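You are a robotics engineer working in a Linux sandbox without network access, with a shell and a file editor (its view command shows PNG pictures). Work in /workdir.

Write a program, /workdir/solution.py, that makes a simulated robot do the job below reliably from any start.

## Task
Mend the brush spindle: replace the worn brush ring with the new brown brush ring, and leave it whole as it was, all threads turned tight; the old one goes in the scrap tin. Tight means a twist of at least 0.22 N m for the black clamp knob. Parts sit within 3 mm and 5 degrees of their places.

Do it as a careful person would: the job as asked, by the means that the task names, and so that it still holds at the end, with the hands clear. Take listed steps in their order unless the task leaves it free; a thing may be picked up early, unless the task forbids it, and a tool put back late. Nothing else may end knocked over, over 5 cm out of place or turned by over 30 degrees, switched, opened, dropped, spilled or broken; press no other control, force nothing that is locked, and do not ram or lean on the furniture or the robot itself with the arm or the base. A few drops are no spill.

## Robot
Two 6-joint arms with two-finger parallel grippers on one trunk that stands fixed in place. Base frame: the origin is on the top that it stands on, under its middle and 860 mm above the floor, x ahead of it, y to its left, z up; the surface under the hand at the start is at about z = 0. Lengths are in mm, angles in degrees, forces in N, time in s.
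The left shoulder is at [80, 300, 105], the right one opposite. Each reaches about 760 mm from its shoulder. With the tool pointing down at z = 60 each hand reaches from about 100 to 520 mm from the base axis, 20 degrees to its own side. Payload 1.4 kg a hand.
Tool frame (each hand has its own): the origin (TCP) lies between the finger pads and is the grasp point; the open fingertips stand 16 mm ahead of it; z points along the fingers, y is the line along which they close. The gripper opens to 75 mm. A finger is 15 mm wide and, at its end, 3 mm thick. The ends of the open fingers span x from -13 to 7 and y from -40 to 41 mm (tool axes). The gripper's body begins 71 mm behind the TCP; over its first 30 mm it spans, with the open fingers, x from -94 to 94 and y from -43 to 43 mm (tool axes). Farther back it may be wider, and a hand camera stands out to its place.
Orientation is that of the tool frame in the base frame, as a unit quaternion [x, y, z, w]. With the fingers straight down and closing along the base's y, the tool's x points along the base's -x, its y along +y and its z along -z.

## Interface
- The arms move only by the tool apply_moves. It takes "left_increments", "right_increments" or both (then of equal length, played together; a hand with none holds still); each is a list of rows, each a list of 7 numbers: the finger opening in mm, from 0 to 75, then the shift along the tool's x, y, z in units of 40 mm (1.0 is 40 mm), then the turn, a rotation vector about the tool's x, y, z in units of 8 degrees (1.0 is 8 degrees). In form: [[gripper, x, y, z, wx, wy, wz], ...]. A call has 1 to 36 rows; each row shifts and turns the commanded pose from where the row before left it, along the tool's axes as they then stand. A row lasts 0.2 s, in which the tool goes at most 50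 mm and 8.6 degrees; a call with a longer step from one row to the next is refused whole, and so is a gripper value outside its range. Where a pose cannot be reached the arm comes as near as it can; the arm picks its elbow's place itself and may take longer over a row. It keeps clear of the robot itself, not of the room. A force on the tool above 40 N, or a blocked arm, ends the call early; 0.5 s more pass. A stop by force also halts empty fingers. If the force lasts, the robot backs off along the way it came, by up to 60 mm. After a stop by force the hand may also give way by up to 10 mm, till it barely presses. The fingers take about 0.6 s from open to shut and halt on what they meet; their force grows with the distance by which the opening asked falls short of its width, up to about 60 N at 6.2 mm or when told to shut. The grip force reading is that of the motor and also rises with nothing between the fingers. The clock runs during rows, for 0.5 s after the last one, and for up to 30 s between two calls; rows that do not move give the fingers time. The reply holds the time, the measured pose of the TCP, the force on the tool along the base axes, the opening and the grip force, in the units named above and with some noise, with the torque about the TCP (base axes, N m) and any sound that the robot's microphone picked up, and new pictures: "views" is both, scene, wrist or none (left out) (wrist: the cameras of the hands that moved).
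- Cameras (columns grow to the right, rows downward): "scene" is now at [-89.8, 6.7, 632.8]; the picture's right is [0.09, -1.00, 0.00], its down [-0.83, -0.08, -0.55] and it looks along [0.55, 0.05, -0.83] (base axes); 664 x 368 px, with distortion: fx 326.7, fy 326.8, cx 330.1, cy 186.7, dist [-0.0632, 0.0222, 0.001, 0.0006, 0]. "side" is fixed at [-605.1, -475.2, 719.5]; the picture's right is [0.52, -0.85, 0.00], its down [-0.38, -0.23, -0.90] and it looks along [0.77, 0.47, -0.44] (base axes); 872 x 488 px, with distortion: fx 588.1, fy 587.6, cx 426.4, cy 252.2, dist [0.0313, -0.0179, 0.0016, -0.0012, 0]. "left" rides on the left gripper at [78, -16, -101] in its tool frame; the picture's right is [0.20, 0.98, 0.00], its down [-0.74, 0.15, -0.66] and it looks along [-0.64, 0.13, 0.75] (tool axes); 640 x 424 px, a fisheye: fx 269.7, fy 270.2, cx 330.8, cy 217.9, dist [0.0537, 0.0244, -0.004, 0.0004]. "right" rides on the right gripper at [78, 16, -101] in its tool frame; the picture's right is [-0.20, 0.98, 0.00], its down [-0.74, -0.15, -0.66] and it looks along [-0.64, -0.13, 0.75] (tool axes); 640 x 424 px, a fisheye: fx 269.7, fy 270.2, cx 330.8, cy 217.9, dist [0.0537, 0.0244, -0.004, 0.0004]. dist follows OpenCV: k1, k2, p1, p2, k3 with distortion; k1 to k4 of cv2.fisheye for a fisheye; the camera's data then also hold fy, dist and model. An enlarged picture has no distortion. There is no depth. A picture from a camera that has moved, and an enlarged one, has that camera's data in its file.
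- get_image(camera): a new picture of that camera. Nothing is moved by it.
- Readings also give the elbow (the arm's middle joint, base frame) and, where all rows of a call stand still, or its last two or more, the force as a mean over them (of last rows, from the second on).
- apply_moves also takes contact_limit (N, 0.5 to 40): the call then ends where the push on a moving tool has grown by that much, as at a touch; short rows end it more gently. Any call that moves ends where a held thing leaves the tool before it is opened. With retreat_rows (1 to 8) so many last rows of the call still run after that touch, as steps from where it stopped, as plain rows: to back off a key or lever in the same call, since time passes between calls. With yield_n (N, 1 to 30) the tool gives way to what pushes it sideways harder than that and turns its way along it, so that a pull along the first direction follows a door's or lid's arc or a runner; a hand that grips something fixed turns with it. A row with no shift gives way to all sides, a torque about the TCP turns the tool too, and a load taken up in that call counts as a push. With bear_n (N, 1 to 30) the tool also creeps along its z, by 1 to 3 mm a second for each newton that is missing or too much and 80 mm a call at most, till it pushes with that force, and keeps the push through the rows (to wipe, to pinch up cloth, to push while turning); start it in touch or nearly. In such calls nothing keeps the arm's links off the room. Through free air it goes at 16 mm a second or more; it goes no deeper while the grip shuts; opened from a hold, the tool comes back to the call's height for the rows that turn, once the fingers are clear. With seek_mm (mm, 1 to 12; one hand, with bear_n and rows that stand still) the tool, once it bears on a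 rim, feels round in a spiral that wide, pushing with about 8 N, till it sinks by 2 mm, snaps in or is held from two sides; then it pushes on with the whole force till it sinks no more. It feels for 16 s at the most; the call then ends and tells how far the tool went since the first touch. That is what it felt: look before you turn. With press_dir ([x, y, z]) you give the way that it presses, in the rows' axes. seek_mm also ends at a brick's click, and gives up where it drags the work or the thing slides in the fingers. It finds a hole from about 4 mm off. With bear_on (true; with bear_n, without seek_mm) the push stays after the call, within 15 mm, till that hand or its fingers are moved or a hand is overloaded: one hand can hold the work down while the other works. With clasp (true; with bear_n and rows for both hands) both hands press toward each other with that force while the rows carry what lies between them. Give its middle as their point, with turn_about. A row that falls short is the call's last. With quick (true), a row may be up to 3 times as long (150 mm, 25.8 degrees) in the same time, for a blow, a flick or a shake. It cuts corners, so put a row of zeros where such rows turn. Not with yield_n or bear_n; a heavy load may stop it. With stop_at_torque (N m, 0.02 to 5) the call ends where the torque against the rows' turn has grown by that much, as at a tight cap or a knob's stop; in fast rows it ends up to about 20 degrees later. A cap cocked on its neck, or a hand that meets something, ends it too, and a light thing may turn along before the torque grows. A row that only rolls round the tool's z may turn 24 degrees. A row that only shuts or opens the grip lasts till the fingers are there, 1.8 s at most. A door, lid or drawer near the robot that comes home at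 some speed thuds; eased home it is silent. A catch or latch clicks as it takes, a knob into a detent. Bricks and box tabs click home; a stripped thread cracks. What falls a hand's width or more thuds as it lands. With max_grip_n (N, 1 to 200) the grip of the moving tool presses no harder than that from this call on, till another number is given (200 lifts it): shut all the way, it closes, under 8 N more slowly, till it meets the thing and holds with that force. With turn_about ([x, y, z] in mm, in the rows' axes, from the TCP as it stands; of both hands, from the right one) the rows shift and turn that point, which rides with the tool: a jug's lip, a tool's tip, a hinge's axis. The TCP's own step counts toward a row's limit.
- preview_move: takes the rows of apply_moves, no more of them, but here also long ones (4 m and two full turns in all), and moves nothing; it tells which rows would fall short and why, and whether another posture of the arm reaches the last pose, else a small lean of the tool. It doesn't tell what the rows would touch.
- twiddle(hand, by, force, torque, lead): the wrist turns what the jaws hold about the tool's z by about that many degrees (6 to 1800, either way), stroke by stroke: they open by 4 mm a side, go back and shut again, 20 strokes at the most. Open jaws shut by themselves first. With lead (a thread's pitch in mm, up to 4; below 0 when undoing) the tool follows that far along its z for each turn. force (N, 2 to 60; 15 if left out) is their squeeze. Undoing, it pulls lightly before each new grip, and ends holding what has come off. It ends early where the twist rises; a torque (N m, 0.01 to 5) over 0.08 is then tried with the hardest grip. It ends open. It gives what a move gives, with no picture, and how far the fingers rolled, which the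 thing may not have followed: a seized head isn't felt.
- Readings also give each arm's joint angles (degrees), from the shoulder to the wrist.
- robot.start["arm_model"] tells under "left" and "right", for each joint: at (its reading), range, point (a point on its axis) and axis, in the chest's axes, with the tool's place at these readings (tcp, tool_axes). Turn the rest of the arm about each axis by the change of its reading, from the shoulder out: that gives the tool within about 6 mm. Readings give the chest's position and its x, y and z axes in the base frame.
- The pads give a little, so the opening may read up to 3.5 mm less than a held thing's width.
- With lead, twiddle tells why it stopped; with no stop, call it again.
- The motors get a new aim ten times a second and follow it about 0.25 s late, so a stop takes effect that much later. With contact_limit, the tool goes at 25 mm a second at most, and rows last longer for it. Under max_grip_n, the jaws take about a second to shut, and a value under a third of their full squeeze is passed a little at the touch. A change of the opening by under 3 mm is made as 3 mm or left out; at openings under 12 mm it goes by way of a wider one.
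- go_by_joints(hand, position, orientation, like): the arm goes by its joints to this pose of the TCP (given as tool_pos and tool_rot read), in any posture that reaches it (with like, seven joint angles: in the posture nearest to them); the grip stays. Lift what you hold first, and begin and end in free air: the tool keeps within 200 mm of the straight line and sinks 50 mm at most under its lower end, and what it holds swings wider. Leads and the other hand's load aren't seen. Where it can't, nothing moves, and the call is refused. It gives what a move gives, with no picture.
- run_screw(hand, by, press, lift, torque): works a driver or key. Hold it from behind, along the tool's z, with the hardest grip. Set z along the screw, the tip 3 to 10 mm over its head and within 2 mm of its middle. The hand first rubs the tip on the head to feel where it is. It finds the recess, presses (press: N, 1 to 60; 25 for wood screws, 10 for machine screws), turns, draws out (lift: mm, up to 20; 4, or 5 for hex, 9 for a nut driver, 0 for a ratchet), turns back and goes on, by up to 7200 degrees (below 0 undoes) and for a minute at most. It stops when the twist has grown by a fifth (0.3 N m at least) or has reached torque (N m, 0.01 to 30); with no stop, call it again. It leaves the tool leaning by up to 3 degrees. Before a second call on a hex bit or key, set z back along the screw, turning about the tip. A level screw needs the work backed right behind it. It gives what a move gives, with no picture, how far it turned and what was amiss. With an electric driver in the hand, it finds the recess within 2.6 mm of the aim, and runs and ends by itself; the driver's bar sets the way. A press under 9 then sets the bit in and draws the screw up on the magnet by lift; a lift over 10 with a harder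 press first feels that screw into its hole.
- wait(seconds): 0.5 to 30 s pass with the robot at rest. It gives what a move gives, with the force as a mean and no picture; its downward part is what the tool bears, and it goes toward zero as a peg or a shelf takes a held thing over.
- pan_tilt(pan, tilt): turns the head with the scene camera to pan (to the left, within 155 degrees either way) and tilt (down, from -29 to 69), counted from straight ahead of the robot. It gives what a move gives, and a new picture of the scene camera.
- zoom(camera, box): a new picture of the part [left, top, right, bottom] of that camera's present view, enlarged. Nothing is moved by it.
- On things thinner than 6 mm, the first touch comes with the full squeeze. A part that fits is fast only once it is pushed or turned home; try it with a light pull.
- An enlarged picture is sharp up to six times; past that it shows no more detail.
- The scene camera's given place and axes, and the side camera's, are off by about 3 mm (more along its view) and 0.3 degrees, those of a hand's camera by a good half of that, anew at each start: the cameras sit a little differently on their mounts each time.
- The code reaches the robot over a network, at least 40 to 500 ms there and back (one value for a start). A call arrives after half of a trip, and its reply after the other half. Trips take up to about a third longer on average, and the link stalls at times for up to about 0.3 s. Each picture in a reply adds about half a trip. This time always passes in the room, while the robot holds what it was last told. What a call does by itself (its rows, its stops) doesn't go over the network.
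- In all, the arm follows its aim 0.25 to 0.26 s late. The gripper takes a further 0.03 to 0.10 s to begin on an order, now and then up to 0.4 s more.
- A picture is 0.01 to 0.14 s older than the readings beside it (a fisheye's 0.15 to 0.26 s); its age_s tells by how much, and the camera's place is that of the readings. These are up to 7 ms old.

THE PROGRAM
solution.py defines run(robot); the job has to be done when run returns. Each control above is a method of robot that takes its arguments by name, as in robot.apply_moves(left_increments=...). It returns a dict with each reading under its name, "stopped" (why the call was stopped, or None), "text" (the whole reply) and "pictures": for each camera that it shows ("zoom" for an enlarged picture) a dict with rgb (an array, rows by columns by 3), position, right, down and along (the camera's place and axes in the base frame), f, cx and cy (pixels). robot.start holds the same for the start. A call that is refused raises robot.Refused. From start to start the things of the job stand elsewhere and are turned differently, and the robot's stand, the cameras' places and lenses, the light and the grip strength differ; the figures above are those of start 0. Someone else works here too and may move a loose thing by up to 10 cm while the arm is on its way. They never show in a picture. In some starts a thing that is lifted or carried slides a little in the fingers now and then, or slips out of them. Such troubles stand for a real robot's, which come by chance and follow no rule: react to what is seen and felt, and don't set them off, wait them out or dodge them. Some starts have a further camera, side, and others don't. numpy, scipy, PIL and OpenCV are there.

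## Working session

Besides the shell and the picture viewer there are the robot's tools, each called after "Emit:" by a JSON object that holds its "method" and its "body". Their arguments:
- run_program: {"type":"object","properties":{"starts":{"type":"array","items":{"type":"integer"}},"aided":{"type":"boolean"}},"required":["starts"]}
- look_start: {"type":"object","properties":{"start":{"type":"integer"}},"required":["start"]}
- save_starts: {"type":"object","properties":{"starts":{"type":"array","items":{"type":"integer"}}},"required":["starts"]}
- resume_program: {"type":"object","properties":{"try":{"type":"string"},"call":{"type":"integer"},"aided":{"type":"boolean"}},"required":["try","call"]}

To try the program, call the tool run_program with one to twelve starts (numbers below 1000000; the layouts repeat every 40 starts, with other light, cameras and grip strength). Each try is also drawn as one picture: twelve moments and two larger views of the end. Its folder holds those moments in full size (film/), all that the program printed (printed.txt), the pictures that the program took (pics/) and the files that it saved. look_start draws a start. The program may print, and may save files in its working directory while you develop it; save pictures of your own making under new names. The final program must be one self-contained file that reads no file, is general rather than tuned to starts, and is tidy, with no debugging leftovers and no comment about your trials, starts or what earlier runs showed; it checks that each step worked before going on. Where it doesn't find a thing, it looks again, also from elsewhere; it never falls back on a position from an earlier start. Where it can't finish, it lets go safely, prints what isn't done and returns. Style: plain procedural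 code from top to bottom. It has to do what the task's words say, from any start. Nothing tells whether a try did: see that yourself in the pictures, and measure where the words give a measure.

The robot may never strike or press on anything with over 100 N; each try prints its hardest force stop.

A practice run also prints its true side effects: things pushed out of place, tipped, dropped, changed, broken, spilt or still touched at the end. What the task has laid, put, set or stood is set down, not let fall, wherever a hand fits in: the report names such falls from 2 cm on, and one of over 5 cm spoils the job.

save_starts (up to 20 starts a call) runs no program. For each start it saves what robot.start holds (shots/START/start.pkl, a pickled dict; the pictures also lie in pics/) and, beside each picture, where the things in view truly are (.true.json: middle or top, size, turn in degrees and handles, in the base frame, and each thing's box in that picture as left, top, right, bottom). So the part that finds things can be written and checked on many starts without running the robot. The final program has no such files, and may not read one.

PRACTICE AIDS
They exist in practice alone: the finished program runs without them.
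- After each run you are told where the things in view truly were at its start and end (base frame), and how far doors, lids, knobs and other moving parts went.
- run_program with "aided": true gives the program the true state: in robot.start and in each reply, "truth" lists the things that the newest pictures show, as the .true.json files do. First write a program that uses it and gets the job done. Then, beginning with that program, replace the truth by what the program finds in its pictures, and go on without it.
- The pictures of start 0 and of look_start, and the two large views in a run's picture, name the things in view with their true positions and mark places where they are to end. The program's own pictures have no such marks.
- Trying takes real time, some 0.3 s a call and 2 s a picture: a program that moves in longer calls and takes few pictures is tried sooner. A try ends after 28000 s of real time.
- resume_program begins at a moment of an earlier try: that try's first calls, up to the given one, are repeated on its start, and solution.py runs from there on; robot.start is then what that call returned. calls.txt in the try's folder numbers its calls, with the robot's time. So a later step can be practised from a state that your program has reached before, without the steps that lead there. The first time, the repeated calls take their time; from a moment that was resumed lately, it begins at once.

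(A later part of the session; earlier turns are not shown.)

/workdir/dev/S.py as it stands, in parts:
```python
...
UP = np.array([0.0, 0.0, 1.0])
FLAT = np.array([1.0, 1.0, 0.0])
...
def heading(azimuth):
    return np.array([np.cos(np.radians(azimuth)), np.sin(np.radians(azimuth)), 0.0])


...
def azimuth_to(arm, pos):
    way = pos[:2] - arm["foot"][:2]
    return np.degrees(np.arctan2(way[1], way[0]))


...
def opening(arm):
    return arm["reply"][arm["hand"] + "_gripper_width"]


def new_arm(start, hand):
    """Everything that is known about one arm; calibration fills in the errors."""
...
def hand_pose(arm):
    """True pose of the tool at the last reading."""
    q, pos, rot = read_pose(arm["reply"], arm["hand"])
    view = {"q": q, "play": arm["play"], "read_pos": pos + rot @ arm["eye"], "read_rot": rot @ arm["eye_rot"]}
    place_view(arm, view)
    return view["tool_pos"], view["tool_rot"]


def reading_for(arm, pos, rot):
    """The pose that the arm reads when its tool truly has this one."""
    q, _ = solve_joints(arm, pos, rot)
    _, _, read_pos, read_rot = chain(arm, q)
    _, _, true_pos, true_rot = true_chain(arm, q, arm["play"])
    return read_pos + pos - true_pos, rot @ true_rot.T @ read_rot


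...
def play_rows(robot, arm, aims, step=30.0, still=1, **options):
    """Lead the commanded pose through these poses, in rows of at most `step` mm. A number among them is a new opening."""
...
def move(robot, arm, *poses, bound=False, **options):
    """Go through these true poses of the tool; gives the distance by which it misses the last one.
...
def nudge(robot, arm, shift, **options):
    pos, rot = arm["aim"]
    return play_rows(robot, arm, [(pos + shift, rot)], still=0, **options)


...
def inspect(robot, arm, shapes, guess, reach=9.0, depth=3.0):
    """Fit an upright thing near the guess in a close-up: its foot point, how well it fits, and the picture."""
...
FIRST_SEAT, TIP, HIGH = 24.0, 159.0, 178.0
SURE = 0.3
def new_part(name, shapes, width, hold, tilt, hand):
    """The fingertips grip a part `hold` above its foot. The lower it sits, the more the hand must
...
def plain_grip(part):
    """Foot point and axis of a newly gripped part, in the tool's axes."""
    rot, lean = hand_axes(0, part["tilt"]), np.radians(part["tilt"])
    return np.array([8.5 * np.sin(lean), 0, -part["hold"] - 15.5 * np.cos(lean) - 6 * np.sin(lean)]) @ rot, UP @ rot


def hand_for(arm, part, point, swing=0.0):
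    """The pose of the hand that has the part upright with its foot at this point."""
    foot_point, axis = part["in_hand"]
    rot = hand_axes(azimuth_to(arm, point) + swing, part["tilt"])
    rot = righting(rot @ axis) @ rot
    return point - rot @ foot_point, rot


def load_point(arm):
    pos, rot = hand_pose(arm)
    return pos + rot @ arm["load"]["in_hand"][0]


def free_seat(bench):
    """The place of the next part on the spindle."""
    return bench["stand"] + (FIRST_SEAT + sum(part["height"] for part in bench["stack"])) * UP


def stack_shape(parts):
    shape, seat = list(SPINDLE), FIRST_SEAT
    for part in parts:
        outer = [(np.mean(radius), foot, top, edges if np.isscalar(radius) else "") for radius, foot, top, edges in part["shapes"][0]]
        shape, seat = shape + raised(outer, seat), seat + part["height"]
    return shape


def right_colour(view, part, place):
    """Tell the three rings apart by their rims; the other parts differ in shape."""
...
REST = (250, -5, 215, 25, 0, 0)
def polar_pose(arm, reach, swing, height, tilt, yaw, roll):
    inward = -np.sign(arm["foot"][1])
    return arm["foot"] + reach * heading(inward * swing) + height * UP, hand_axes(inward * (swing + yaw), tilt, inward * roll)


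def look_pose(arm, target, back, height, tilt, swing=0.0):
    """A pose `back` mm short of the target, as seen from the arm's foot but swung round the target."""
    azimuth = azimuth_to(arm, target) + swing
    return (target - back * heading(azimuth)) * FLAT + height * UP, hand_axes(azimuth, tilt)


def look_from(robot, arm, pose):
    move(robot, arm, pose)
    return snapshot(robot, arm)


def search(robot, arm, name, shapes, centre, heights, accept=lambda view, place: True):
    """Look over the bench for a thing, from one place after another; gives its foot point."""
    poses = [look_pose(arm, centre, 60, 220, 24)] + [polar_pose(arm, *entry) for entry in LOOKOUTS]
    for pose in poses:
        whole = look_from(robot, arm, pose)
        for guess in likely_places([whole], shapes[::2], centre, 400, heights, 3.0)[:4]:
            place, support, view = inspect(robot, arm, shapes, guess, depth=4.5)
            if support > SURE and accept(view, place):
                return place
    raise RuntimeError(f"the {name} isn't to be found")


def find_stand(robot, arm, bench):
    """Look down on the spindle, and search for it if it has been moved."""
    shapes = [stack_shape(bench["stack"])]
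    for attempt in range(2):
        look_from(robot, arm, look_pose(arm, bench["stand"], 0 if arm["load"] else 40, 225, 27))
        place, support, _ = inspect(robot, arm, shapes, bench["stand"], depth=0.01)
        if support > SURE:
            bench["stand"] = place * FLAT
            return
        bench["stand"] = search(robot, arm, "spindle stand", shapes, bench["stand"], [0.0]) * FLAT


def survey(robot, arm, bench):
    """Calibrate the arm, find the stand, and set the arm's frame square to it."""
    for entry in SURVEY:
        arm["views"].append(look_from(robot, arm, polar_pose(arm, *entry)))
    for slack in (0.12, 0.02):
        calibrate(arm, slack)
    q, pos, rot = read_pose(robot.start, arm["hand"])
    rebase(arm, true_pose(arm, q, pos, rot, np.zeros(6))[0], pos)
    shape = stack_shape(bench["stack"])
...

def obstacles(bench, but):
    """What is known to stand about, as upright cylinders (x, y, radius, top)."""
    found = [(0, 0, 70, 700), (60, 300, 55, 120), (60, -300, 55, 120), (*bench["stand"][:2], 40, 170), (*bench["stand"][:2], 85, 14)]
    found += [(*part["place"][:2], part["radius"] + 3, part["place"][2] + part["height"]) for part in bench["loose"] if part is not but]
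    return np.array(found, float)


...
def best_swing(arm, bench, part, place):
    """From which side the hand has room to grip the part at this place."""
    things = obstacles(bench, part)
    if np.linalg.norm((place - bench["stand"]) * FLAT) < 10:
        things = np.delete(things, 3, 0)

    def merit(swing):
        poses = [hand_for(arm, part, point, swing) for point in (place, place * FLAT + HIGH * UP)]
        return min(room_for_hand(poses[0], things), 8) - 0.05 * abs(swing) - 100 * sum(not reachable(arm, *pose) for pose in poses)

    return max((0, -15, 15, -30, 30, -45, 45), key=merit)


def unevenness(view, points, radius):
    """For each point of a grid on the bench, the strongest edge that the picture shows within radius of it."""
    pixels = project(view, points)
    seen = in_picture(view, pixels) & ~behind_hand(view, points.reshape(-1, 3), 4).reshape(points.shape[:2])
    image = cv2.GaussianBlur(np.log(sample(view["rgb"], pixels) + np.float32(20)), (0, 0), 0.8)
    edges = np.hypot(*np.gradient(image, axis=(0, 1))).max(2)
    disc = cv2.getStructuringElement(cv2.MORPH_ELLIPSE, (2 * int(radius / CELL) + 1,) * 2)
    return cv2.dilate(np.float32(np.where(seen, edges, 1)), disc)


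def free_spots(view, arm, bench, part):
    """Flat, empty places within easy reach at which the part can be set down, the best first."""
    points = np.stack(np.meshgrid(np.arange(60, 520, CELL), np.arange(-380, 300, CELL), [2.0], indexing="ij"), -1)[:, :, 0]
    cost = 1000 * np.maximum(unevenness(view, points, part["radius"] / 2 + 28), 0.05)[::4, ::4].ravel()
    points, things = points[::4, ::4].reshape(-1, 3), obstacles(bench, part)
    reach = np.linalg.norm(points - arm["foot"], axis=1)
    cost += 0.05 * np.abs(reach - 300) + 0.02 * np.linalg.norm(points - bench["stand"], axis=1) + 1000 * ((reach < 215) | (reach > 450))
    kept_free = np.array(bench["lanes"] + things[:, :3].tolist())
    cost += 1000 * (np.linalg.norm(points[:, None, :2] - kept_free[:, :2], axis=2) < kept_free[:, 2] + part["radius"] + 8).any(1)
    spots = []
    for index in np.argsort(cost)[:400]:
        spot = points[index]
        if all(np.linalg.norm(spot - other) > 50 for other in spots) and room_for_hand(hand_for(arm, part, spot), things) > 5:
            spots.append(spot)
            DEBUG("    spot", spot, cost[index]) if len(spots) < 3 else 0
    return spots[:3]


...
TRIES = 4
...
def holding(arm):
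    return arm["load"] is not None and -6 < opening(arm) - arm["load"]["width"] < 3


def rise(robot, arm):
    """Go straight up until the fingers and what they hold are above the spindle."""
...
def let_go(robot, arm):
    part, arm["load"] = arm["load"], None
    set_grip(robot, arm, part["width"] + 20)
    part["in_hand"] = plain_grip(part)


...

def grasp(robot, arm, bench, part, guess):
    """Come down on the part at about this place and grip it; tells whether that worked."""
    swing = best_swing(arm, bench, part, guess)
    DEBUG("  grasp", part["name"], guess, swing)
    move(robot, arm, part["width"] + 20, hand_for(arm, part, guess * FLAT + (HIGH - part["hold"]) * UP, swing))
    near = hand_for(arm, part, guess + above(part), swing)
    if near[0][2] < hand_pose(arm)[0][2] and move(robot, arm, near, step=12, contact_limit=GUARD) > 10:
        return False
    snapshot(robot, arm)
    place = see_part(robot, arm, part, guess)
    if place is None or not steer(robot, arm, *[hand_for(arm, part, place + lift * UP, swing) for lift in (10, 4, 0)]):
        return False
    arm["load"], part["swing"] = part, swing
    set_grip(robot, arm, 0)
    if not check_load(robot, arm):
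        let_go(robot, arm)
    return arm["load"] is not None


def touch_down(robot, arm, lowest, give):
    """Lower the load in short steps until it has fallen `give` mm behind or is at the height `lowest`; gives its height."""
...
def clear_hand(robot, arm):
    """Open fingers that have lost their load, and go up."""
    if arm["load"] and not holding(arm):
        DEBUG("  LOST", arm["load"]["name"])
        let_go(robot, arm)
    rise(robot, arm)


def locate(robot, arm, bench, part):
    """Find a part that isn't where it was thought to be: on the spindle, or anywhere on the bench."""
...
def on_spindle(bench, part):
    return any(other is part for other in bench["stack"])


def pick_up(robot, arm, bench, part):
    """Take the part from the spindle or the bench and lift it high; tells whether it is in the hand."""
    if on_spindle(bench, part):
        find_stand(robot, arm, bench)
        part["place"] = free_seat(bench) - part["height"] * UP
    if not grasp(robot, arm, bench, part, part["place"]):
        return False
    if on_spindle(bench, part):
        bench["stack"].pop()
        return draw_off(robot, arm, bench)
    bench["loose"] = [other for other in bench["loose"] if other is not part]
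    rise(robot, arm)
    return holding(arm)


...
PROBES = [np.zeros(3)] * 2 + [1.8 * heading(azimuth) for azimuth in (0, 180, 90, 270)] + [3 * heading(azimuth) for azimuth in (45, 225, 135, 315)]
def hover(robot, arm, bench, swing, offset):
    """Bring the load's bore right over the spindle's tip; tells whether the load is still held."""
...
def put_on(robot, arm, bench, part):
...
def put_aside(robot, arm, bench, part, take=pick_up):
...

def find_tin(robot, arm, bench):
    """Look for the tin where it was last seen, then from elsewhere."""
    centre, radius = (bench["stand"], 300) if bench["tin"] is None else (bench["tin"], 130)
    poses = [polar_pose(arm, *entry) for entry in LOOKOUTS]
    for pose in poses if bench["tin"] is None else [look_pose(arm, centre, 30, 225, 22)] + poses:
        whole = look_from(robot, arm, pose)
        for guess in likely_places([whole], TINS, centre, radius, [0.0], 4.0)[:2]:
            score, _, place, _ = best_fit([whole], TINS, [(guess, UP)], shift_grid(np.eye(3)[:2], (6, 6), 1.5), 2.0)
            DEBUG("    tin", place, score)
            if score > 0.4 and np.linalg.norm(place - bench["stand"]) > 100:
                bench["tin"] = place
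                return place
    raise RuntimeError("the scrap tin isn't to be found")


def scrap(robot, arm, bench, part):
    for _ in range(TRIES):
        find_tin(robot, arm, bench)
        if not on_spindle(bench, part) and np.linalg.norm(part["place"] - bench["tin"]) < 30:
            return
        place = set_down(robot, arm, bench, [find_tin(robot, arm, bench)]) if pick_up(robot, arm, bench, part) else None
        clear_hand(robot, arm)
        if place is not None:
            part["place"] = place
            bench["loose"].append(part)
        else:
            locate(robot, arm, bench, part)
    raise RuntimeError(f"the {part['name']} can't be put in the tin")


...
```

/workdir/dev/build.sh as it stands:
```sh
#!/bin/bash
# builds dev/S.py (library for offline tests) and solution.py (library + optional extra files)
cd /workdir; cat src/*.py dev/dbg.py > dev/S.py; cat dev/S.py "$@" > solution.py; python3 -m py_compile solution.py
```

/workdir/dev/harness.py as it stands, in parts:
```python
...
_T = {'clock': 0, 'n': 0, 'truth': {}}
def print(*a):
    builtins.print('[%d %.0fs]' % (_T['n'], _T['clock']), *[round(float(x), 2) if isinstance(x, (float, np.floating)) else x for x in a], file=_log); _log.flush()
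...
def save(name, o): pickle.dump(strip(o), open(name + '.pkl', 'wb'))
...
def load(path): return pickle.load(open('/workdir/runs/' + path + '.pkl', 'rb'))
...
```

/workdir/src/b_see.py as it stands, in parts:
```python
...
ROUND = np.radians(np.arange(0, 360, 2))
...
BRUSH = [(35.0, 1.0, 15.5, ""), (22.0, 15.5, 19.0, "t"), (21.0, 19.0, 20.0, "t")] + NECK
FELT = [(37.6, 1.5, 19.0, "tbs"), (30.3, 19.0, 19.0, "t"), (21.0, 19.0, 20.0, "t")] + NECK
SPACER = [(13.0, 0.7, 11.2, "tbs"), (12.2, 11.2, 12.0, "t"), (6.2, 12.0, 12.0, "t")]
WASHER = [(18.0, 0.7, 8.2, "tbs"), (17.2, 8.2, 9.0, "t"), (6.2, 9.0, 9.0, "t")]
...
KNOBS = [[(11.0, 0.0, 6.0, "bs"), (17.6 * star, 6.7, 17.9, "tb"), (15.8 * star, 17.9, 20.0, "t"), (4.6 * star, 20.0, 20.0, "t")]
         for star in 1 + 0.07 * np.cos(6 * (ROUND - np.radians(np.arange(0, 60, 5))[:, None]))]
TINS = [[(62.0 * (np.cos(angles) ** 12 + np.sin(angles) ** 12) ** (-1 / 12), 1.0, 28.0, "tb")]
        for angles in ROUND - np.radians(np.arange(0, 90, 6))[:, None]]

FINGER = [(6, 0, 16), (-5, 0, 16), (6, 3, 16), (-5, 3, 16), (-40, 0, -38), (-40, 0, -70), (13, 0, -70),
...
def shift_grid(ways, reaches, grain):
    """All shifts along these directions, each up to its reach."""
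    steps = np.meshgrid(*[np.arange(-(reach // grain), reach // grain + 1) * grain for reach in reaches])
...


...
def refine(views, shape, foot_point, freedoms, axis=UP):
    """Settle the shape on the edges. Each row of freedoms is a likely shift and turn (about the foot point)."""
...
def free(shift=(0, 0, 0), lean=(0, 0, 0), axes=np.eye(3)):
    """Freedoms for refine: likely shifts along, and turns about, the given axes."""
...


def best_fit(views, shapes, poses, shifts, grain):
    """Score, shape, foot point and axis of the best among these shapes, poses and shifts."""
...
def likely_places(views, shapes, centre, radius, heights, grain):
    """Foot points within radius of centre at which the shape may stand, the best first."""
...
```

```bash
cd /workdir; cat dev/harness.py dev/dbg.py dev/draw.py; cat dev/e3.py; cat dev/t_tin.py
```

```text
# ---- development harness
import builtins, pickle, time, traceback, os
np.set_printoptions(precision=2, suppress=True, linewidth=220)
_log = open('log.txt', 'w')
_T = {'clock': 0, 'n': 0, 'truth': {}}
def print(*a):
    builtins.print('[%d %.0fs]' % (_T['n'], _T['clock']), *[round(float(x), 2) if isinstance(x, (float, np.floating)) else x for x in a], file=_log); _log.flush()
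def strip(o):
    if isinstance(o, dict): return {k: strip(v) for k, v in o.items() if not isinstance(k, tuple)}
    if isinstance(o, list): return [strip(v) for v in o]
    if isinstance(o, tuple): return tuple(strip(v) for v in o)
    return o
def save(name, o): pickle.dump(strip(o), open(name + '.pkl', 'wb'))
class Spy:
    def __init__(s, r): s.r = r; s.start = r.start; s.Refused = r.Refused; s.f = open('trace.txt', 'w')
    def __getattr__(s, name):
        def call(**kw):
            _T['n'] += 1
            t0 = time.time(); r = getattr(s.r, name)(**kw); wall = time.time() - t0; _T['wall'] = _T.get('wall', {}); _T['wall'][name] = _T['wall'].get(name, 0) + wall
            _T['clock'] = r.get('clock', _T['clock'])
            for t in r.get('truth') or []:
                if 'centre' in t: _T['truth'][t['name'], t['centre'][2] if 'spacer' in t['name'] else 0] = (t['centre'], t.get('yaw'), t.get('tilt'), _T['n'])
            h = kw.get('hand') or ('left' if 'left_increments' in kw else 'right')
            if h + '_tool_pos' in r:
                extra = [l for l in r['text'].split('\n') if not l.startswith(('left_', 'right_', 'chest', 'clock', 'head', 'left joints', 'right joints'))]
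                builtins.print(_T['n'], name, h, {k: (v if 'incre' not in k else len(v)) for k, v in kw.items()}, 't', r['clock'], 'wall %.1f' % wall, r[h + '_tool_pos'], 'F', r[h + '_contact_force'], 'M', r[h + '_moment'], 'w', r[h + '_gripper_width'], r[h + '_grip_force'], 'q', r[h + '_joint angles'], extra, file=s.f); s.f.flush()
            _T['last'] = r
            return r
        return call
def truth(robot, cam, *names):
    r = robot.get_image(camera=cam)
    for t in r.get('truth') or []:
        if any(n in t['name'] for n in names): print('   TRUTH', t['name'], t.get('centre'), 'yaw', t.get('yaw'), 'tilt', t.get('tilt'))
    return r
_main = globals().get('run')
def run(robot):
    try: (globals().get('experiment') or _main)(Spy(robot))
    except Exception: print(traceback.format_exc()); raise
    finally: print('wall', {k: round(v) for k, v in _T['wall'].items()}, 'cpu', time.process_time())
def load(path): return pickle.load(open('/workdir/runs/' + path + '.pkl', 'rb'))
def sidepic(robot, name, centre, half=60, cam='side'):
    c = robot.start0[cam] if hasattr(robot, 'start0') and False else robot.get_image(camera=cam)['pictures'][cam]
    loc = (np.array(centre) - c['position']) @ picture_axes(c); u = lens_pixels({k: c[k] for k in ('f', 'cx', 'cy')}, loc); r = half * c['f'] / loc[2]
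    z = robot.zoom(camera=cam, box=[int(u[0] - 1.7 * r), int(u[1] - r), int(u[0] + 1.7 * r), int(u[1] + r)])
    cv2.imwrite(name + '.png', z['pictures']['zoom']['rgb'][..., ::-1])
    for t in z.get('truth') or []:
        if 'centre' in t and any(k in t['name'] for k in ('clamp', 'stand')): print('   TRUTH', name, t['name'], t['centre'], t.get('yaw'), t.get('tilt'))


def DEBUG(*a): print(*a)
def KEEP(view): pass
import numpy as np, cv2
from PIL import Image
def overlay(S,view,items,scale=1,flip=True,crop=None):
    im=(255*(view['rgb']/255.)**0.8).astype(np.uint8)
    im=cv2.resize(im,None,fx=scale,fy=scale,interpolation=cv2.INTER_CUBIC)
    for it in items:
        shape,p=it[:2]; ax=it[2] if len(it)>2 else S.UP; col=it[3] if len(it)>3 else (0,255,0)
        pts,n=S.outline(view,shape,p,ax,spacing=2.5)
        for u in (S.project(view,pts)+.5)*scale-.5: cv2.circle(im,(int(round(u[0]*16)),int(round(u[1]*16))),12,col,-1,cv2.LINE_AA,4)
    return im[::-1,::-1] if flip else im
def sheet(ims,cols,path,w=None):
    if w: ims=[cv2.resize(np.ascontiguousarray(i),(w,int(i.shape[0]*w/i.shape[1])),interpolation=cv2.INTER_AREA) for i in ims]
    h=max(i.shape[0] for i in ims); w=max(i.shape[1] for i in ims)
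    W=np.zeros((h*-(-len(ims)//cols),w*cols,3),np.uint8)
    for k,i in enumerate(ims): W[k//cols*h:k//cols*h+i.shape[0],k%cols*w:k%cols*w+i.shape[1]]=i
    Image.fromarray(W).save(path)
PARTS = dict(knob=(KNOB,4,12,34), washer=(WASHER,2,30,36), felt=(FELT,21,30,32), spacer=(SPACER,2,32,26), brush=(BRUSH,21,33,32))
REC=[]
def rec(robot,arm,tag,centre,hw,hh,**kw):
    w=snapshot(robot,arm); z=close_up(robot,arm,centre,hw,hh)
    tr=[(t['name'],t['centre'],t.get('yaw'),t.get('tilt')) for t in _T['last'].get('truth') or [] if 'centre' in t and any(k in t['name'] for k in('ring','clamp','stand','spacer'))]
    for k in ('marks','pixels','rays'): w.pop(k)
    REC.append(dict(tag=tag,hand=arm['hand'],whole=w,zoom=z,truth=tr,centre=centre,**kw)); save('rec',REC)
    print('  rec',tag,'lm',w['landmarks'],'play',w['play'],[t for t in tr if np.linalg.norm(np.array(t[1])-centre)<25])
    return z
def lag(arm): return read_pose(arm['reply'],arm['hand'])[1]-arm['aim'][0]
def st(arm,tag):
    r=arm['reply'];h=arm['hand']
    print(tag,'pos',hand_pose(arm)[0],'lag',lag(arm),'rot',turn_between(arm['aim'][1],read_pose(r,h)[2]),'F',r[h+'_contact_force'],'M',r[h+'_moment'],'w',opening(arm),r['stopped'])
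def resync(robot,arm):
    pos,rot=arm['aim']
    r=robot.go_by_joints(hand=arm['hand'],position=pos.tolist(),orientation=Rotation.from_matrix(rot).as_quat().tolist(),like=arm['reply'][arm['hand']+'_joint angles'])
    note_reply(arm,r,(pos,rot))
def hp(arm,kind,point,lift=0): return grip_pose(arm,point+(PARTS[kind][1]+lift)*UP,PARTS[kind][2])
def cp(arm,kind,held,point):
    rot=hand_axes(azimuth_to(arm,point),PARTS[kind][2]); rot=turn(np.degrees(np.cross(rot@held[1],UP)))@rot
    return point-rot@held[0],rot
def foot(arm,held):
    p,r=hand_pose(arm); return p+r@held[0], r@held[1]
def measure(robot,arm,kind,held,tag):
    p,a=foot(arm,held); shape=PARTS[kind][0]; R=max(s[0] for s in shape); H=max(s[2] for s in shape)
    z=rec(robot,arm,tag,p+H/2*UP,R+6,H/2+8,kind=kind,held=held)
    p,a=z['tool_pos']+z['tool_rot']@held[0],z['tool_rot']@held[1]
    ax=facing(UP,z['pos']-p)
    p2,a2,s=refine([z],shape,p,free((1.5,1,1.5),(1,2,0),ax),a)
    print('  held',kind,'d',(p2-p)@ax,'lean',np.degrees(np.cross(a,a2))@ax,'support',s,'foot',p2,'axis',a2*57.3)
    return z['tool_rot'].T@(p2-z['tool_pos']),z['tool_rot'].T@a2
def take(robot,arm,kind,seat,stack,grip):
    S=arm['stand']; P=S+seat*UP; shape=PARTS[kind][0]; H=max(s[2] for s in shape)
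    move(robot,arm,PARTS[kind][3]+22,grip_pose(arm,S+178*UP,PARTS[kind][2]))
    rec(robot,arm,'over '+kind,S+(seat+170)/2*UP,45,(170-seat)/2+10,stack=stack)
    move(robot,arm,hp(arm,kind,P,22),step=12,contact_limit=15); st(arm,'pre')
    z=rec(robot,arm,'pre '+kind,P+H/2*UP,42,30,stack=stack)
    S2,_,s=refine([z],stack,S,free((2,2,0))); print('  stand',S2,s)
    P=S2+seat*UP
    move(robot,arm,hp(arm,kind,P),step=6); m=settle(robot,arm,*hp(arm,kind,P)); st(arm,'at %s'%m)
    set_grip(robot,arm,0,max_grip_n=grip); st(arm,'gripped')
    p,r=hand_pose(arm); held=(r.T@(P-p),r.T@UP)
    held2=measure(robot,arm,kind,held,'on '+kind)
    for zz in list(range(seat+20,165,35))+[176]:
        move(robot,arm,cp(arm,kind,held,S2+zz*UP),step=6,still=0); st(arm,' lift %d'%zz)
    return measure(robot,arm,kind,held,'held '+kind)
def park(robot,arm,kind,held,spot):
    spot=np.array(spot,float); shape=PARTS[kind][0]; R=max(s[0] for s in shape); H=max(s[2] for s in shape)
    move(robot,arm,cp(arm,kind,held,spot+176*UP)); st(arm,'over spot')
    move(robot,arm,cp(arm,kind,held,spot+14*UP),step=20); st(arm,'low'); l0=lag(arm)
    held=measure(robot,arm,kind,held,'carried '+kind)
    move(robot,arm,cp(arm,kind,held,spot-4*UP),step=3); st(arm,'down'); p,a=foot(arm,held); print('  foot',p,a*57.3)
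    nudge(robot,arm,max(0,lag(arm)[2]-l0[2]-1)*UP,still=0); st(arm,'eased')
    set_grip(robot,arm,PARTS[kind][3]+22); st(arm,'open')
    move(robot,arm,hp(arm,kind,p,25),step=12)
    rec(robot,arm,'parked '+kind,p+H/2*UP,R+10,H/2+10,kind=kind,place=p)
    move(robot,arm,hp(arm,kind,p,90))
    rec(robot,arm,'parked high '+kind,p+H/2*UP,R+15,H/2+15,kind=kind,place=p)
    move(robot,arm,grip_pose(arm,spot+178*UP,PARTS[kind][2]))
    return p
def experiment(robot):
    arms = load('009_start11/arms')
    for a in arms.values(): a['reply']=robot.start
    L,R=arms['left'],arms['right']; S=L['stand']; places={}
    try:
        p,r=hand_pose(L); held=(r.T@(np.array([292,71,178.])-p),r.T@UP)
        move(robot,R,look_pose(R,S,170,215,50))
        rec(robot,R,'left hand',p+60*UP,110,90,other=(p,r))
        rec(robot,R,'spindle top',S+165*UP,25,30,other=(p,r))
        move(robot,R,polar_pose(R,*REST))
        held=measure(robot,L,'knob',held,'held knob')
        places['knob']=park(robot,L,'knob',held,(175,110,0))
        held=take(robot,L,'washer',141,STACK[:-2],30)
        places['washer']=park(robot,L,'washer',held,(170,25,0))
        move(robot,L,polar_pose(L,*REST))
        stack=STACK[:-4]
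        for name,kind,seat,spot,grip in (('felt','felt',110,(360,-90,0),30),('upper','spacer',98,(365,-185,0),30),('black','brush',67,(200,-115,0),60),('lower','spacer',55,(280,-85,0),15)):
            held=take(robot,R,kind,seat,stack,grip); stack=stack[:-len(PARTS[kind][0])]
            places[name]=park(robot,R,kind,held,spot)
        move(robot,R,polar_pose(R,*REST))
        move(robot,L,look_pose(L,np.array([340,225,0.]),20,190,25)); rec(robot,L,'tin',np.array([340,225,14.]),100,30)
        held=take(robot,L,'brush',24,stack,30)
        places['worn']=park(robot,L,'brush',held,(340,225,0))
        move(robot,L,look_pose(L,S,60,150,30)); rec(robot,L,'bare',S+80*UP,70,90); rec(robot,L,'bare top',S+150*UP,15,20)
        move(robot,L,polar_pose(L,*REST))
    finally:
        save('arms',arms); save('places',places)
import sys,pickle,time; sys.path[:0]=['dev']
import S, draw
from S import *
np.set_printoptions(precision=2,suppress=True,linewidth=200)
S.DEBUG=lambda *a: None
REC=pickle.load(open('runs/010_start11/rec.pkl','rb'))
def tins(half,c,edges,yaw=0,foot=1):
    a=np.abs((ROUND-np.radians(yaw)+np.pi/4)%(np.pi/2)-np.pi/4); k=half-c
    flat=half/np.cos(a); m=k*(np.cos(a)+np.sin(a)); corner=m+np.sqrt(np.maximum(m*m-2*k*k+c*c,0))
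    return [(np.where(half*np.tan(a)<k,flat,corner),foot,28.,edges)]
v=REC[41]['zoom']; v['load']=None
for half in (60.5,61.5,62.5):
  for c in (10,13,16):
    out=[]
    for yaw in (0,0.7,-0.7):
        sh=tins(half,c,'t',yaw); _,_,p,_=best_fit([v],[sh],[(np.array([340,225,0.]),UP)],shift_grid(np.eye(3),(6,6,0),1),1.0)
        p,a,s=refine([v],sh,p,free((2,2,1))); out.append((round(s,2),yaw,p))
    print(half,c,max(out,key=lambda x:x[0]))
ims=[draw.overlay(S,v,[(tins(62.5,13,'tb',0),np.array([340,225,-1.]))],1.3)]
arms=pickle.load(open('runs/009_start11/arms.pkl','rb'))
for h,i in (('right',1),('right',2),('left',2)):
    a=arms[h]; a['level']=np.eye(3); w=a['views'][i]; w['load']=None
    pts=np.stack(np.meshgrid(np.arange(60,520,CELL),np.arange(-380,300,CELL),[2.0],indexing='ij'),-1)[:,:,0]
    u=unevenness(w,pts,3); u2=unevenness(w,pts,40)
    top=sample(w['rgb'],project(w,pts))
    g=lambda x:np.dstack([np.clip(x*1000,0,255)]*3).astype(np.uint8)
    im=np.vstack([top[::-1,::-1],g(u)[::-1,::-1],g(u2)[::-1,::-1]]); ims.append(cv2.resize(im,None,fx=1.5,fy=1.5))
    print(np.sort(u2.ravel())[[0,300,1000,3000]])
import PIL.Image as I
H=max(i.shape[0] for i in ims); I.fromarray(np.hstack([np.pad(i,((0,H-i.shape[0]),(0,0),(0,0))) for i in ims])).save('view/a.png')
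```

```bash
cd /workdir; cat dev/e2.py; ls runs runs/009_start11; sed -n 70,125p runs/009_start11/trace.txt | cut -c1-330; cat runs/009_start11/log.txt | cut -c1-250 | tail -60
```

```text
def experiment(robot):
    arms = load('006_start11/arms')
    for h,a in arms.items():
        a['shift']=np.zeros(3); rebase(a, np.array([295,75,0])-a['stand']); a['stand']=np.array([295.,75,0]); a['reply']=robot.start
    arm = arms['left']; S = arm['stand']
    arm['play']=np.zeros(6)
    set_grip(robot,arm,48)
    z=154; turned=0; tilt=12; A=56
    P=S+z*UP
    move(robot, arm, grip_pose(arm,P,tilt,0),step=8); m=settle(robot,arm,*grip_pose(arm,P,tilt,0))
    move(robot,arm,*sweep(arm,P,tilt,0,A,8))
    for i in range(30):
        P=S+z*UP; rise=1.25*2*A/360
        r=move(robot,arm,48,*sweep(arm,P,tilt,A,-A,8),0,*sweep(arm,P,tilt,-A,A,8,rise),still=0)
        turned+=2*A; z+=rise
        print(i,turned,opening(arm),hand_pose(arm)[0]-grip_pose(arm,S+z*UP,tilt,A)[0],r['left_contact_force'],r['left_moment'][2],r['stopped'])
        if i>=17:
            z0=hand_pose(arm)[0][2]
            r=nudge(robot,arm,5*UP,still=0); dz=hand_pose(arm)[0][2]-z0
            k=[t for t in robot.get_image(camera='left')['truth'] if 'clamp knob' in t['name'] or 'stand' in t['name']]
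            print('  pull',dz,r['left_contact_force'][2],[(t['centre'],t['yaw'],t['tilt']) for t in k])
            if dz>3: break
            nudge(robot,arm,-5*UP,still=0)
    r=nudge(robot,arm,15*UP,step=3); print(hand_pose(arm)[0],r['left_contact_force'])
    sidepic(robot,'b',S+160*UP)
    save('arms', arms)
runs:
003_start0
004_start0
005_start0
005_start5
006_start11
007_start11
008_start11
009_start11
010_start11

runs/009_start11:
arms.pkl
b.png
calls.txt
film
film.png
log.txt
pics
printed.txt
solution.py
trace.txt
[10 115s] 0 112 34.7 [-1.42  0.13 -0.15] [-0.9, 2.6, -0.3] 0.01 None
[11 123s] 1 224 34.7 [-1.06  0.39  0.02] [-1.1, 1.2, -0.5] -0.03 None
[12 131s] 2 336 34.7 [-1.13  0.52  0.74] [0.0, 0.1, 1.1] -0.03 None
[13 139s] 3 448 34.7 [-0.49  0.16  0.34] [0.1, 3.4, 0.2] -0.12 None
[14 147s] 4 560 34.3 [-0.6   0.38  0.16] [1.2, -0.8, 2.4] -0.01 None
[15 155s] 5 672 34.0 [-0.68 -0.37  0.19] [-1.2, 1.4, 0.1] -0.04 None
[16 163s] 6 784 33.7 [-0.22 -0.1   0.28] [-0.7, 1.9, 1.1] -0.05 None
[17 171s] 7 896 33.3 [-0.24 -0.55 -0.45] [-1.4, 3.4, -0.4] -0.07 None
[18 179s] 8 1008 33.7 [ 0.26 -0.34 -0.17] [-0.1, 2.2, -0.7] -0.07 None
[19 186s] 9 1120 34.0 [ 0.04 -0.8   0.94] [0.8, 1.7, 0.6] -0.03 None
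[20 194s] 10 1232 34.3 [-0.   -0.6   0.08] [0.2, 1.1, 0.3] -0.05 None
[21 202s] 11 1344 34.7 [ 0.92 -0.64  0.65] [0.6, -0.5, 1.3] -0.09 None
[22 210s] 12 1456 34.7 [ 1.07 -0.59  0.19] [-0.2, 1.8, 0.8] -0.04 None
[23 218s] 13 1568 34.7 [ 1.86 -0.45  0.52] [0.5, 2.3, 2.3] -0.07 None
[24 226s] 14 1680 34.3 [ 1.4  -0.75  0.24] [-1.1, 3.3, 0.6] -0.05 None
[25 234s] 15 1792 33.7 [ 1.66 -0.95  0.87] [-0.3, 1.1, -0.2] -0.09 None
[26 242s] 16 1904 33.3 [ 1.7  -0.85  0.85] [-0.2, 1.7, -0.1] -0.05 None
[27 250s] 17 2016 33.7 [ 1.95 -0.83  0.22] [1.0, 1.3, 1.1] -0.08 None
[29 251s]   pull 0.68 -6.9 [([295.0, 75.0, 80.0], -90.0, 0), ([295.0, 74.0, 167.0], 121.0, 0)]
[31 261s] 18 2128 33.7 [ 3.52 -0.1   0.42] [2.1, 2.3, 1.4] -0.11 None
[33 262s]   pull 0.09 -4.1 [([295.0, 75.0, 80.0], -90.0, 0), ([295.0, 75.0, 167.0], -128.0, 0)]
[35 270s] 19 2240 34.3 [ 1.92 -0.96  0.62] [0.6, 1.9, 0.1] -0.02 None
[37 271s]   pull 4.53 -1.3 [([295.0, 75.0, 80.0], -90.0, 0), ([292.0, 72.0, 172.0], -17.0, 1)]
[38 274s] [292.98  70.58 198.35] [-0.4, 2.5, -1.5]
[40 274s]    TRUTH b polisher spindle stand [295.0, 75.0, 80.0] -90.0 0
[40 274s]    TRUTH b steel clamp washer [295.0, 75.0, 145.0] -90.0 0
[40 274s]    TRUTH b black clamp knob [291.0, 71.0, 188.0] -17.0 1
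[40 274s] wall {'apply_moves': 755, 'get_image': 8, 'zoom': 1} cpu 2.24
```

View /workdir/start0/pics/000_scene.png

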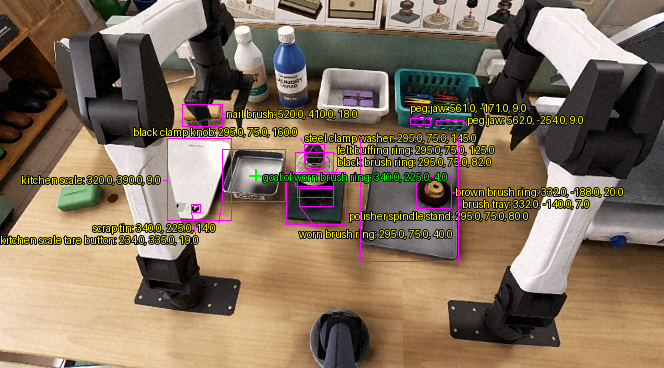

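```bash
cd /workdir; python3 - <<'EOF'
import re
def sub(path, old, new, count=1):
    s=open(path).read(); assert old in s, (path, old); open(path,'w').write(s.replace(old,new,count))
# tin model
sub('src/b_see.py','''TINS = [[(62.0 * (np.cos(angles) ** 12 + np.sin(angles) ** 12) ** (-1 / 12), 1.0, 28.0, "tb")]
        for angles in ROUND - np.radians(np.arange(0, 90, 6))[:, None]]
''','''TINS = [[(61.2 * (np.cos(angles) ** 22 + np.sin(angles) ** 22) ** (-1 / 22), 1.0, 28.0, "t")]
        for angles in ROUND - np.radians(np.arange(0, 90, 2))[:, None]]
''')
sub('src/d_bench.py','likely_places([whole], shapes[::2], centre, 400, heights, 3.0)','likely_places([whole], shapes[::len(shapes) // 20 + 1], centre, 400, heights, 3.0)')
s=open('src/d_bench.py').read()
a=s.index('def find_stand'); b=s.index('def survey')
s=s[:a]+'''def find_fixture(robot, arm, name, shapes, place):
    """Look down on a thing that stands on the bench, past the load, and search for it if it has been moved."""
    for _ in range(3):
        aside = 60 * heading(azimuth_to(arm, place) + 90 * np.sign(arm["foot"][1])) * (arm["load"] is not None)
        look_from(robot, arm, look_pose(arm, place + aside, 45, 225, 24))
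        seen, support, _ = inspect(robot, arm, shapes, place, depth=0.01)
        if support > SURE:
            return seen * FLAT
        place = search(robot, arm, name, shapes, place, [0.0]) * FLAT
    raise RuntimeError(f"the {name} isn't seen clearly")


def find_stand(robot, arm, bench):
    bench["stand"] = find_fixture(robot, arm, "spindle", [stack_shape(bench["stack"])], bench["stand"])


def find_tin(robot, arm, bench):
    if bench["tin"] is None:
        bench["tin"] = search(robot, arm, "scrap tin", TINS, (bench["stand"] + polar_pose(arm, *REST)[0]) / 2, [0.0]) * FLAT
    bench["tin"] = find_fixture(robot, arm, "scrap tin", TINS, bench["tin"])
    return bench["tin"]


'''+s[b:]
s=s.replace('''    found = [(0, 0, 70, 700), (60, 300, 55, 120), (60, -300, 55, 120), (*bench["stand"][:2], 40, 170), (*bench["stand"][:2], 85, 14)]
''','''    found = [(0, 0, 70, 700), (60, 300, 55, 120), (60, -300, 55, 120), (*bench["stand"][:2], 85, 14)]
    found += [(*bench[name][:2], radius, top) for name, radius, top in (("stand", 40, 170), ("tin", 80, 28))
              if place is None or np.linalg.norm((place - bench[name]) * FLAT) > 45]
''').replace('''def obstacles(bench, but):
    """What is known to stand about, as upright cylinders (x, y, radius, top)."""''','''def obstacles(bench, but, place=None):
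    """What stands about, as upright cylinders (x, y, radius, top), but for this part and what holds it at this place."""''')
s=s.replace('''    things = obstacles(bench, part)
    if np.linalg.norm((place - bench["stand"]) * FLAT) < 10:
        things = np.delete(things, 3, 0)

''','''    things = obstacles(bench, part, place)

''')
s=s.replace('''    kept_free = np.array(bench["lanes"] + things[:, :3].tolist())
''','''    kept_free = np.array(bench["lanes"] + things[:, :3].tolist())
''')
s=s.replace('''def unevenness(''','''def lane(arm, place):
    """Circles (x, y, radius) over which a well tilted hand and its camera hang when they work at this place."""
    return [[*(place - back * heading(azimuth_to(arm, place)))[:2], 35] for back in (50, 100, 150)]


def unevenness(''')
open('src/d_bench.py','w').write(s)
s=open('src/e_job.py').read()
a=s.index('def find_tin'); b=s.index('def scrap')
s=s[:a]+s[b:]
s=s.replace('''def grasp(robot, arm, bench, part, guess):
    """Come down on the part at about this place and grip it; tells whether that worked."""
    swing = best_swing(arm, bench, part, guess)
''','''def grasp(robot, arm, part, guess, swing):
    """Come down on the part at about this place and grip it; tells whether that worked."""
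''').replace('''arm["load"], part["swing"] = part, swing''','''arm["load"] = part''')
s=s.replace('''grasp(robot, arm, bench, part, part["place"]):''','''grasp(robot, arm, part, part["place"], best_swing(arm, bench, part, part["place"])):''')
open('src/e_job.py','w').write(s)
EOF
cat > src/f_knob.py <<'EOF'


# ---------------------------------------------------------------- the knob

PITCH, STROKE = 1.25, 56.0
TWIST = 0.35


def sweep(arm, knob, start, end, pitch=0.0):
    """Poses that take the hand round the knob from one swing to the other, following this pitch."""
    swings = np.linspace(start, end, 2 + int(abs(end - start) / 8.01))[1:]
    return [hand_for(arm, knob, knob["place"] + pitch * (swing - start) / 360 * UP, swing) for swing in swings]


def swing_of(arm, place):
    across = hand_pose(arm)[1][:, 1]
    return np.degrees(np.arctan2(-across[0], across[1])) - azimuth_to(arm, place)


def turn_knob(robot, arm, knob, end, **options):
    """Turn the gripped knob to this swing; tells whether it went all the way."""
    start = swing_of(arm, knob["place"])
    move(robot, arm, 0, *sweep(arm, knob, start, end, PITCH), bound=True, still=0, **options)
    turned = swing_of(arm, knob["place"]) - start
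    knob["place"] = knob["place"] + PITCH * turned / 360 * UP
    DEBUG("    stroke", turned, knob["place"][2], "off", load_point(arm) - knob["place"], "w", opening(arm), "F", arm["reply"][arm["hand"] + "_contact_force"], "M", arm["reply"][arm["hand"] + "_moment"][2])
    return not arm["reply"]["stopped"]


def regrip(robot, arm, knob, swing):
    """Open, go back round the knob to this swing, and grip it again."""
    way = sweep(arm, knob, swing_of(arm, knob["place"]), swing)
    play_rows(robot, arm, [knob["width"] + 12, *[reading_for(arm, *pose) for pose in way], 0], still=0)
    return holding(arm)


def comes_off(robot, arm):
    """Pull lightly; tells whether the load follows."""
    before = load_point(arm)[2]
    nudge(robot, arm, 6 * UP)
    followed = load_point(arm)[2] - before > 3
    DEBUG("    pull", load_point(arm)[2] - before)
    if not followed:
        nudge(robot, arm, -6 * UP)
    return followed


def grasp_knob(robot, arm, bench, knob):
    """Find the knob on the spindle anew and grip it from the middle of the stroke."""
    for _ in range(TRIES):
        find_stand(robot, arm, bench)
        knob["place"] = bench["stand"] + knob["place"][2] * UP
        if grasp(robot, arm, knob, knob["place"], 0):
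            DEBUG("    knob at", load_point(arm) - knob["place"])
            knob["place"] = (knob["place"] + load_point(arm)) / 2
            knob["in_hand"] = plain_grip(knob)
            return True
        rise(robot, arm)
    return False


def leave_knob(robot, arm):
    let_go(robot, arm)
    rise(robot, arm)


def unscrew(robot, arm, bench, knob):
    """Turn the knob off the spindle and lift it high; tells whether it is in the hand."""
    if not on_spindle(bench, knob):
        return pick_up(robot, arm, bench, knob)
    for _ in range(8):
        if not grasp_knob(robot, arm, bench, knob):
            return False
        for stroke in range(6):
            if stroke and not regrip(robot, arm, knob, -STROKE):
                break
            went = turn_knob(robot, arm, knob, STROKE)
            if holding(arm) and knob["place"][2] > TIP - 5.5 and comes_off(robot, arm):
                bench["stack"].pop()
                rise(robot, arm)
                return holding(arm)
            if not went:
                break
        leave_knob(robot, arm)
    raise RuntimeError("the clamp knob doesn't come off")


def start_thread(robot, arm, bench):
    """Set the held knob on the spindle's tip and turn it until the thread has it; tells whether that worked."""
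    knob = arm["load"]
    for number, offset in enumerate(PROBES):
        if number % 3 == 0:
            find_stand(robot, arm, bench)
        if not hover(robot, arm, bench, STROKE, 0.7 * offset):
            return False
        height, behind = touch_down(robot, arm, TIP - 8, 3)
        knob["place"] = bench["stand"] + 0.7 * offset + (height - behind) * UP
        turn_knob(robot, arm, knob, -STROKE, stop_at_torque=TWIST / 2)
        nudge(robot, arm, behind * UP)
        if holding(arm) and not comes_off(robot, arm):
            knob["place"] = load_point(arm)
            return True
        rise(robot, arm)
        if not holding(arm):
            return False
    raise RuntimeError("the clamp knob doesn't take the thread")


def tighten(robot, arm, bench, knob):
    """Run the knob down its thread until the twist stops two strokes in a row."""
    stops = 0
    for _ in range(8):
        if not grasp_knob(robot, arm, bench, knob):
            break
        for stroke in range(6):
            if stroke and not regrip(robot, arm, knob, STROKE):
                break
            stops = 0 if turn_knob(robot, arm, knob, -STROKE, stop_at_torque=TWIST) else stops + 1
            if stops:
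                break
        leave_knob(robot, arm)
        if stops == 2:
            return
    raise RuntimeError("the clamp knob doesn't get tight")
EOF
cat > src/g_run.py <<'EOF'


# ---------------------------------------------------------------- the job

def take_turn(robot, arms, hand):
    """Send the other arm out of the way; gives the arm that is to work."""
    for arm in arms.values():
        rest = polar_pose(arm, *REST)
        if arm["hand"] != hand and arm["map"] and np.linalg.norm(hand_pose(arm)[0] - rest[0]) > 20:
            rise(robot, arm)
            move(robot, arm, rest)
    return arms[hand]


def mend(robot, arms, undone):
    worn, new = new_part("worn ring", [BRUSH], 32, 22, 50, "left"), new_part("brown ring", [BRUSH], 32, 22, 50, "right")
    between = [new_part("lower spacer", [SPACER], 26, 3, 44, "right"), new_part("black ring", [BRUSH], 32, 22, 33, "right"),
               new_part("upper spacer", [SPACER], 26, 3, 30, "right"), new_part("felt ring", [FELT], 32, 22, 30, "right"),
               new_part("washer", [WASHER], 36, 2, 25, "left")]
    knob = new_part("clamp knob", KNOBS, 36, 4, 12, "left")
    bench = {"stand": None, "tin": None, "stack": [worn, *between, knob], "loose": [new], "lanes": []}

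    arm = take_turn(robot, arms, "right")
    survey(robot, arm, bench)
    new["place"] = search(robot, arm, new["name"], new["shapes"], (bench["stand"] + polar_pose(arm, *REST)[0]) / 2, [2.0],
                          lambda view, place: right_colour(view, new, place))
    arm = take_turn(robot, arms, "left")
    survey(robot, arm, bench)
    find_tin(robot, arm, bench)
    bench["lanes"] = lane(arms["right"], new["place"]) + lane(arms["right"], bench["stand"]) + lane(arm, bench["tin"])
    STAGE("found", arms, bench, [worn, new, between, knob])

    knob["place"] = free_seat(bench) - knob["height"] * UP
    put_aside(robot, arm, bench, knob, unscrew)
    for part in reversed(between):
        STAGE("off " + part["name"], arms, bench, [worn, new, between, knob])
        put_aside(robot, take_turn(robot, arms, part["hand"]), bench, part)
    STAGE("scrap", arms, bench, [worn, new, between, knob])
    scrap(robot, take_turn(robot, arms, worn["hand"]), bench, worn)
    undone.pop(0)

    for part in [new, *between]:
        STAGE("on " + part["name"], arms, bench, [worn, new, between, knob])
        put_on(robot, take_turn(robot, arms, part["hand"]), bench, part)
    undone.pop(0)

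    STAGE("knob", arms, bench, [worn, new, between, knob])
    arm = take_turn(robot, arms, knob["hand"])
    screw_on(robot, arm, bench, knob)
    STAGE("tighten", arms, bench, [worn, new, between, knob])
    tighten(robot, arm, bench, knob)
    undone.pop(0)


def run(robot):
    arms = {hand: new_arm(robot.start, hand) for hand in ("left", "right")}
    undone = ["worn ring in the scrap tin", "brown ring and the other parts on the spindle", "clamp knob tight"]
    try:
        mend(robot, arms, undone)
    except (RuntimeError, robot.Refused) as trouble:
        print(f"Stopped: {trouble}. Not done: {'; '.join(undone)}.")
    take_turn(robot, arms, "right")
EOF
cat >> src/f_knob.py <<'EOF'


def screw_on(robot, arm, bench, knob):
    for _ in range(TRIES):
        if pick_up(robot, arm, bench, knob) and start_thread(robot, arm, bench):
            bench["stack"].append(knob)
            leave_knob(robot, arm)
            return
        clear_hand(robot, arm)
        locate(robot, arm, bench, knob)
    raise RuntimeError("the clamp knob can't be put on the spindle")
EOF
cat > dev/dbg.py <<'EOF'


def DEBUG(*a): print(*a)
def KEEP(view): pass
def STAGE(*a): pass
EOF
cat >> dev/harness.py <<'EOF'
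def STAGE(name, arms, bench, parts):
    print('=== STAGE', name)
    save('state_%04d' % _T['n'], (arms, bench, parts))
EOF
python3 - <<'EOF'
import sys,pickle; sys.path[:0]=['/workdir/dev']
import subprocess; subprocess.run('/workdir/dev/build.sh')
import os; os.chdir('/workdir')
import S; from S import *
np.set_printoptions(precision=2,suppress=True,linewidth=200)
REC=pickle.load(open('runs/010_start11/rec.pkl','rb'))
v=REC[41]['zoom']; v['load']=None
import time
for p_ in (14,18,22,28):
  for half in (60.6,61.2,61.8):
    T=[[(half * (np.cos(angles) ** p_ + np.sin(angles) ** p_) ** (-1 / p_), 1.0, 28.0, "t")] for angles in ROUND - np.radians(np.array([0,1.]))[:, None]]
    out=[]
    for sh in T:
        sc,_,p,_=best_fit([v],[sh],[(np.array([340,225,0.]),UP)],shift_grid(np.eye(3),(9,9,0.01),1.5),1.5)
        p,a,s=refine([v],sh,p,free((2,2,0.005))); out.append((round(sc,2),round(s,2),p))
    print(p_,half,out)
EOF
```

```text
14 60.6 [(np.float64(0.81), np.float64(0.35), array([335.43, 223.77,  -0.  ])), (np.float64(0.84), np.float64(0.47), array([335.6 , 223.95,  -0.  ]))]
14 61.2 [(np.float64(0.78), np.float64(0.46), array([333.96, 225.46,  -0.  ])), (np.float64(0.79), np.float64(0.51), array([333.98, 224.87,   0.  ]))]
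14 61.8 [(np.float64(0.78), np.float64(0.39), array([336.67, 224.92,  -0.  ])), (np.float64(0.82), np.float64(0.4), array([336.83, 225.21,  -0.  ]))]
18 60.6 [(np.float64(0.81), np.float64(0.36), array([335.34, 223.78,  -0.  ])), (np.float64(0.83), np.float64(0.46), array([335.63, 223.95,  -0.  ]))]
18 61.2 [(np.float64(0.78), np.float64(0.45), array([333.96, 225.44,   0.  ])), (np.float64(0.79), np.float64(0.51), array([333.98, 224.81,   0.  ]))]
18 61.8 [(np.float64(0.74), np.float64(0.44), array([333.61, 224.91,  -0.  ])), (np.float64(0.79), np.float64(0.38), array([336.82, 225.21,  -0.  ]))]
22 60.6 [(np.float64(0.81), np.float64(0.35), array([335.33, 223.78,  -0.  ])), (np.float64(0.83), np.float64(0.45), array([335.6 , 223.95,  -0.  ]))]
22 61.2 [(np.float64(0.77), np.float64(0.45), array([333.98, 225.45,   0.  ])), (np.float64(0.78), np.float64(0.5), array([333.98, 224.86,   0.  ]))]
22 61.8 [(np.float64(0.74), np.float64(0.43), array([333.61, 224.9 ,  -0.  ])), (np.float64(0.77), np.float64(0.38), array([336.81, 225.21,  -0.  ]))]
28 60.6 [(np.float64(0.8), np.float64(0.35), array([335.34, 223.77,  -0.  ])), (np.float64(0.82), np.float64(0.45), array([335.62, 223.94,  -0.  ]))]
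28 61.2 [(np.float64(0.77), np.float64(0.44), array([333.97, 225.46,   0.  ])), (np.float64(0.78), np.float64(0.49), array([333.98, 224.86,   0.  ]))]
28 61.8 [(np.float64(0.74), np.float64(0.43), array([333.62, 224.9 ,  -0.  ])), (np.float64(0.77), np.float64(0.38), array([336.81, 225.21,  -0.  ]))]
```

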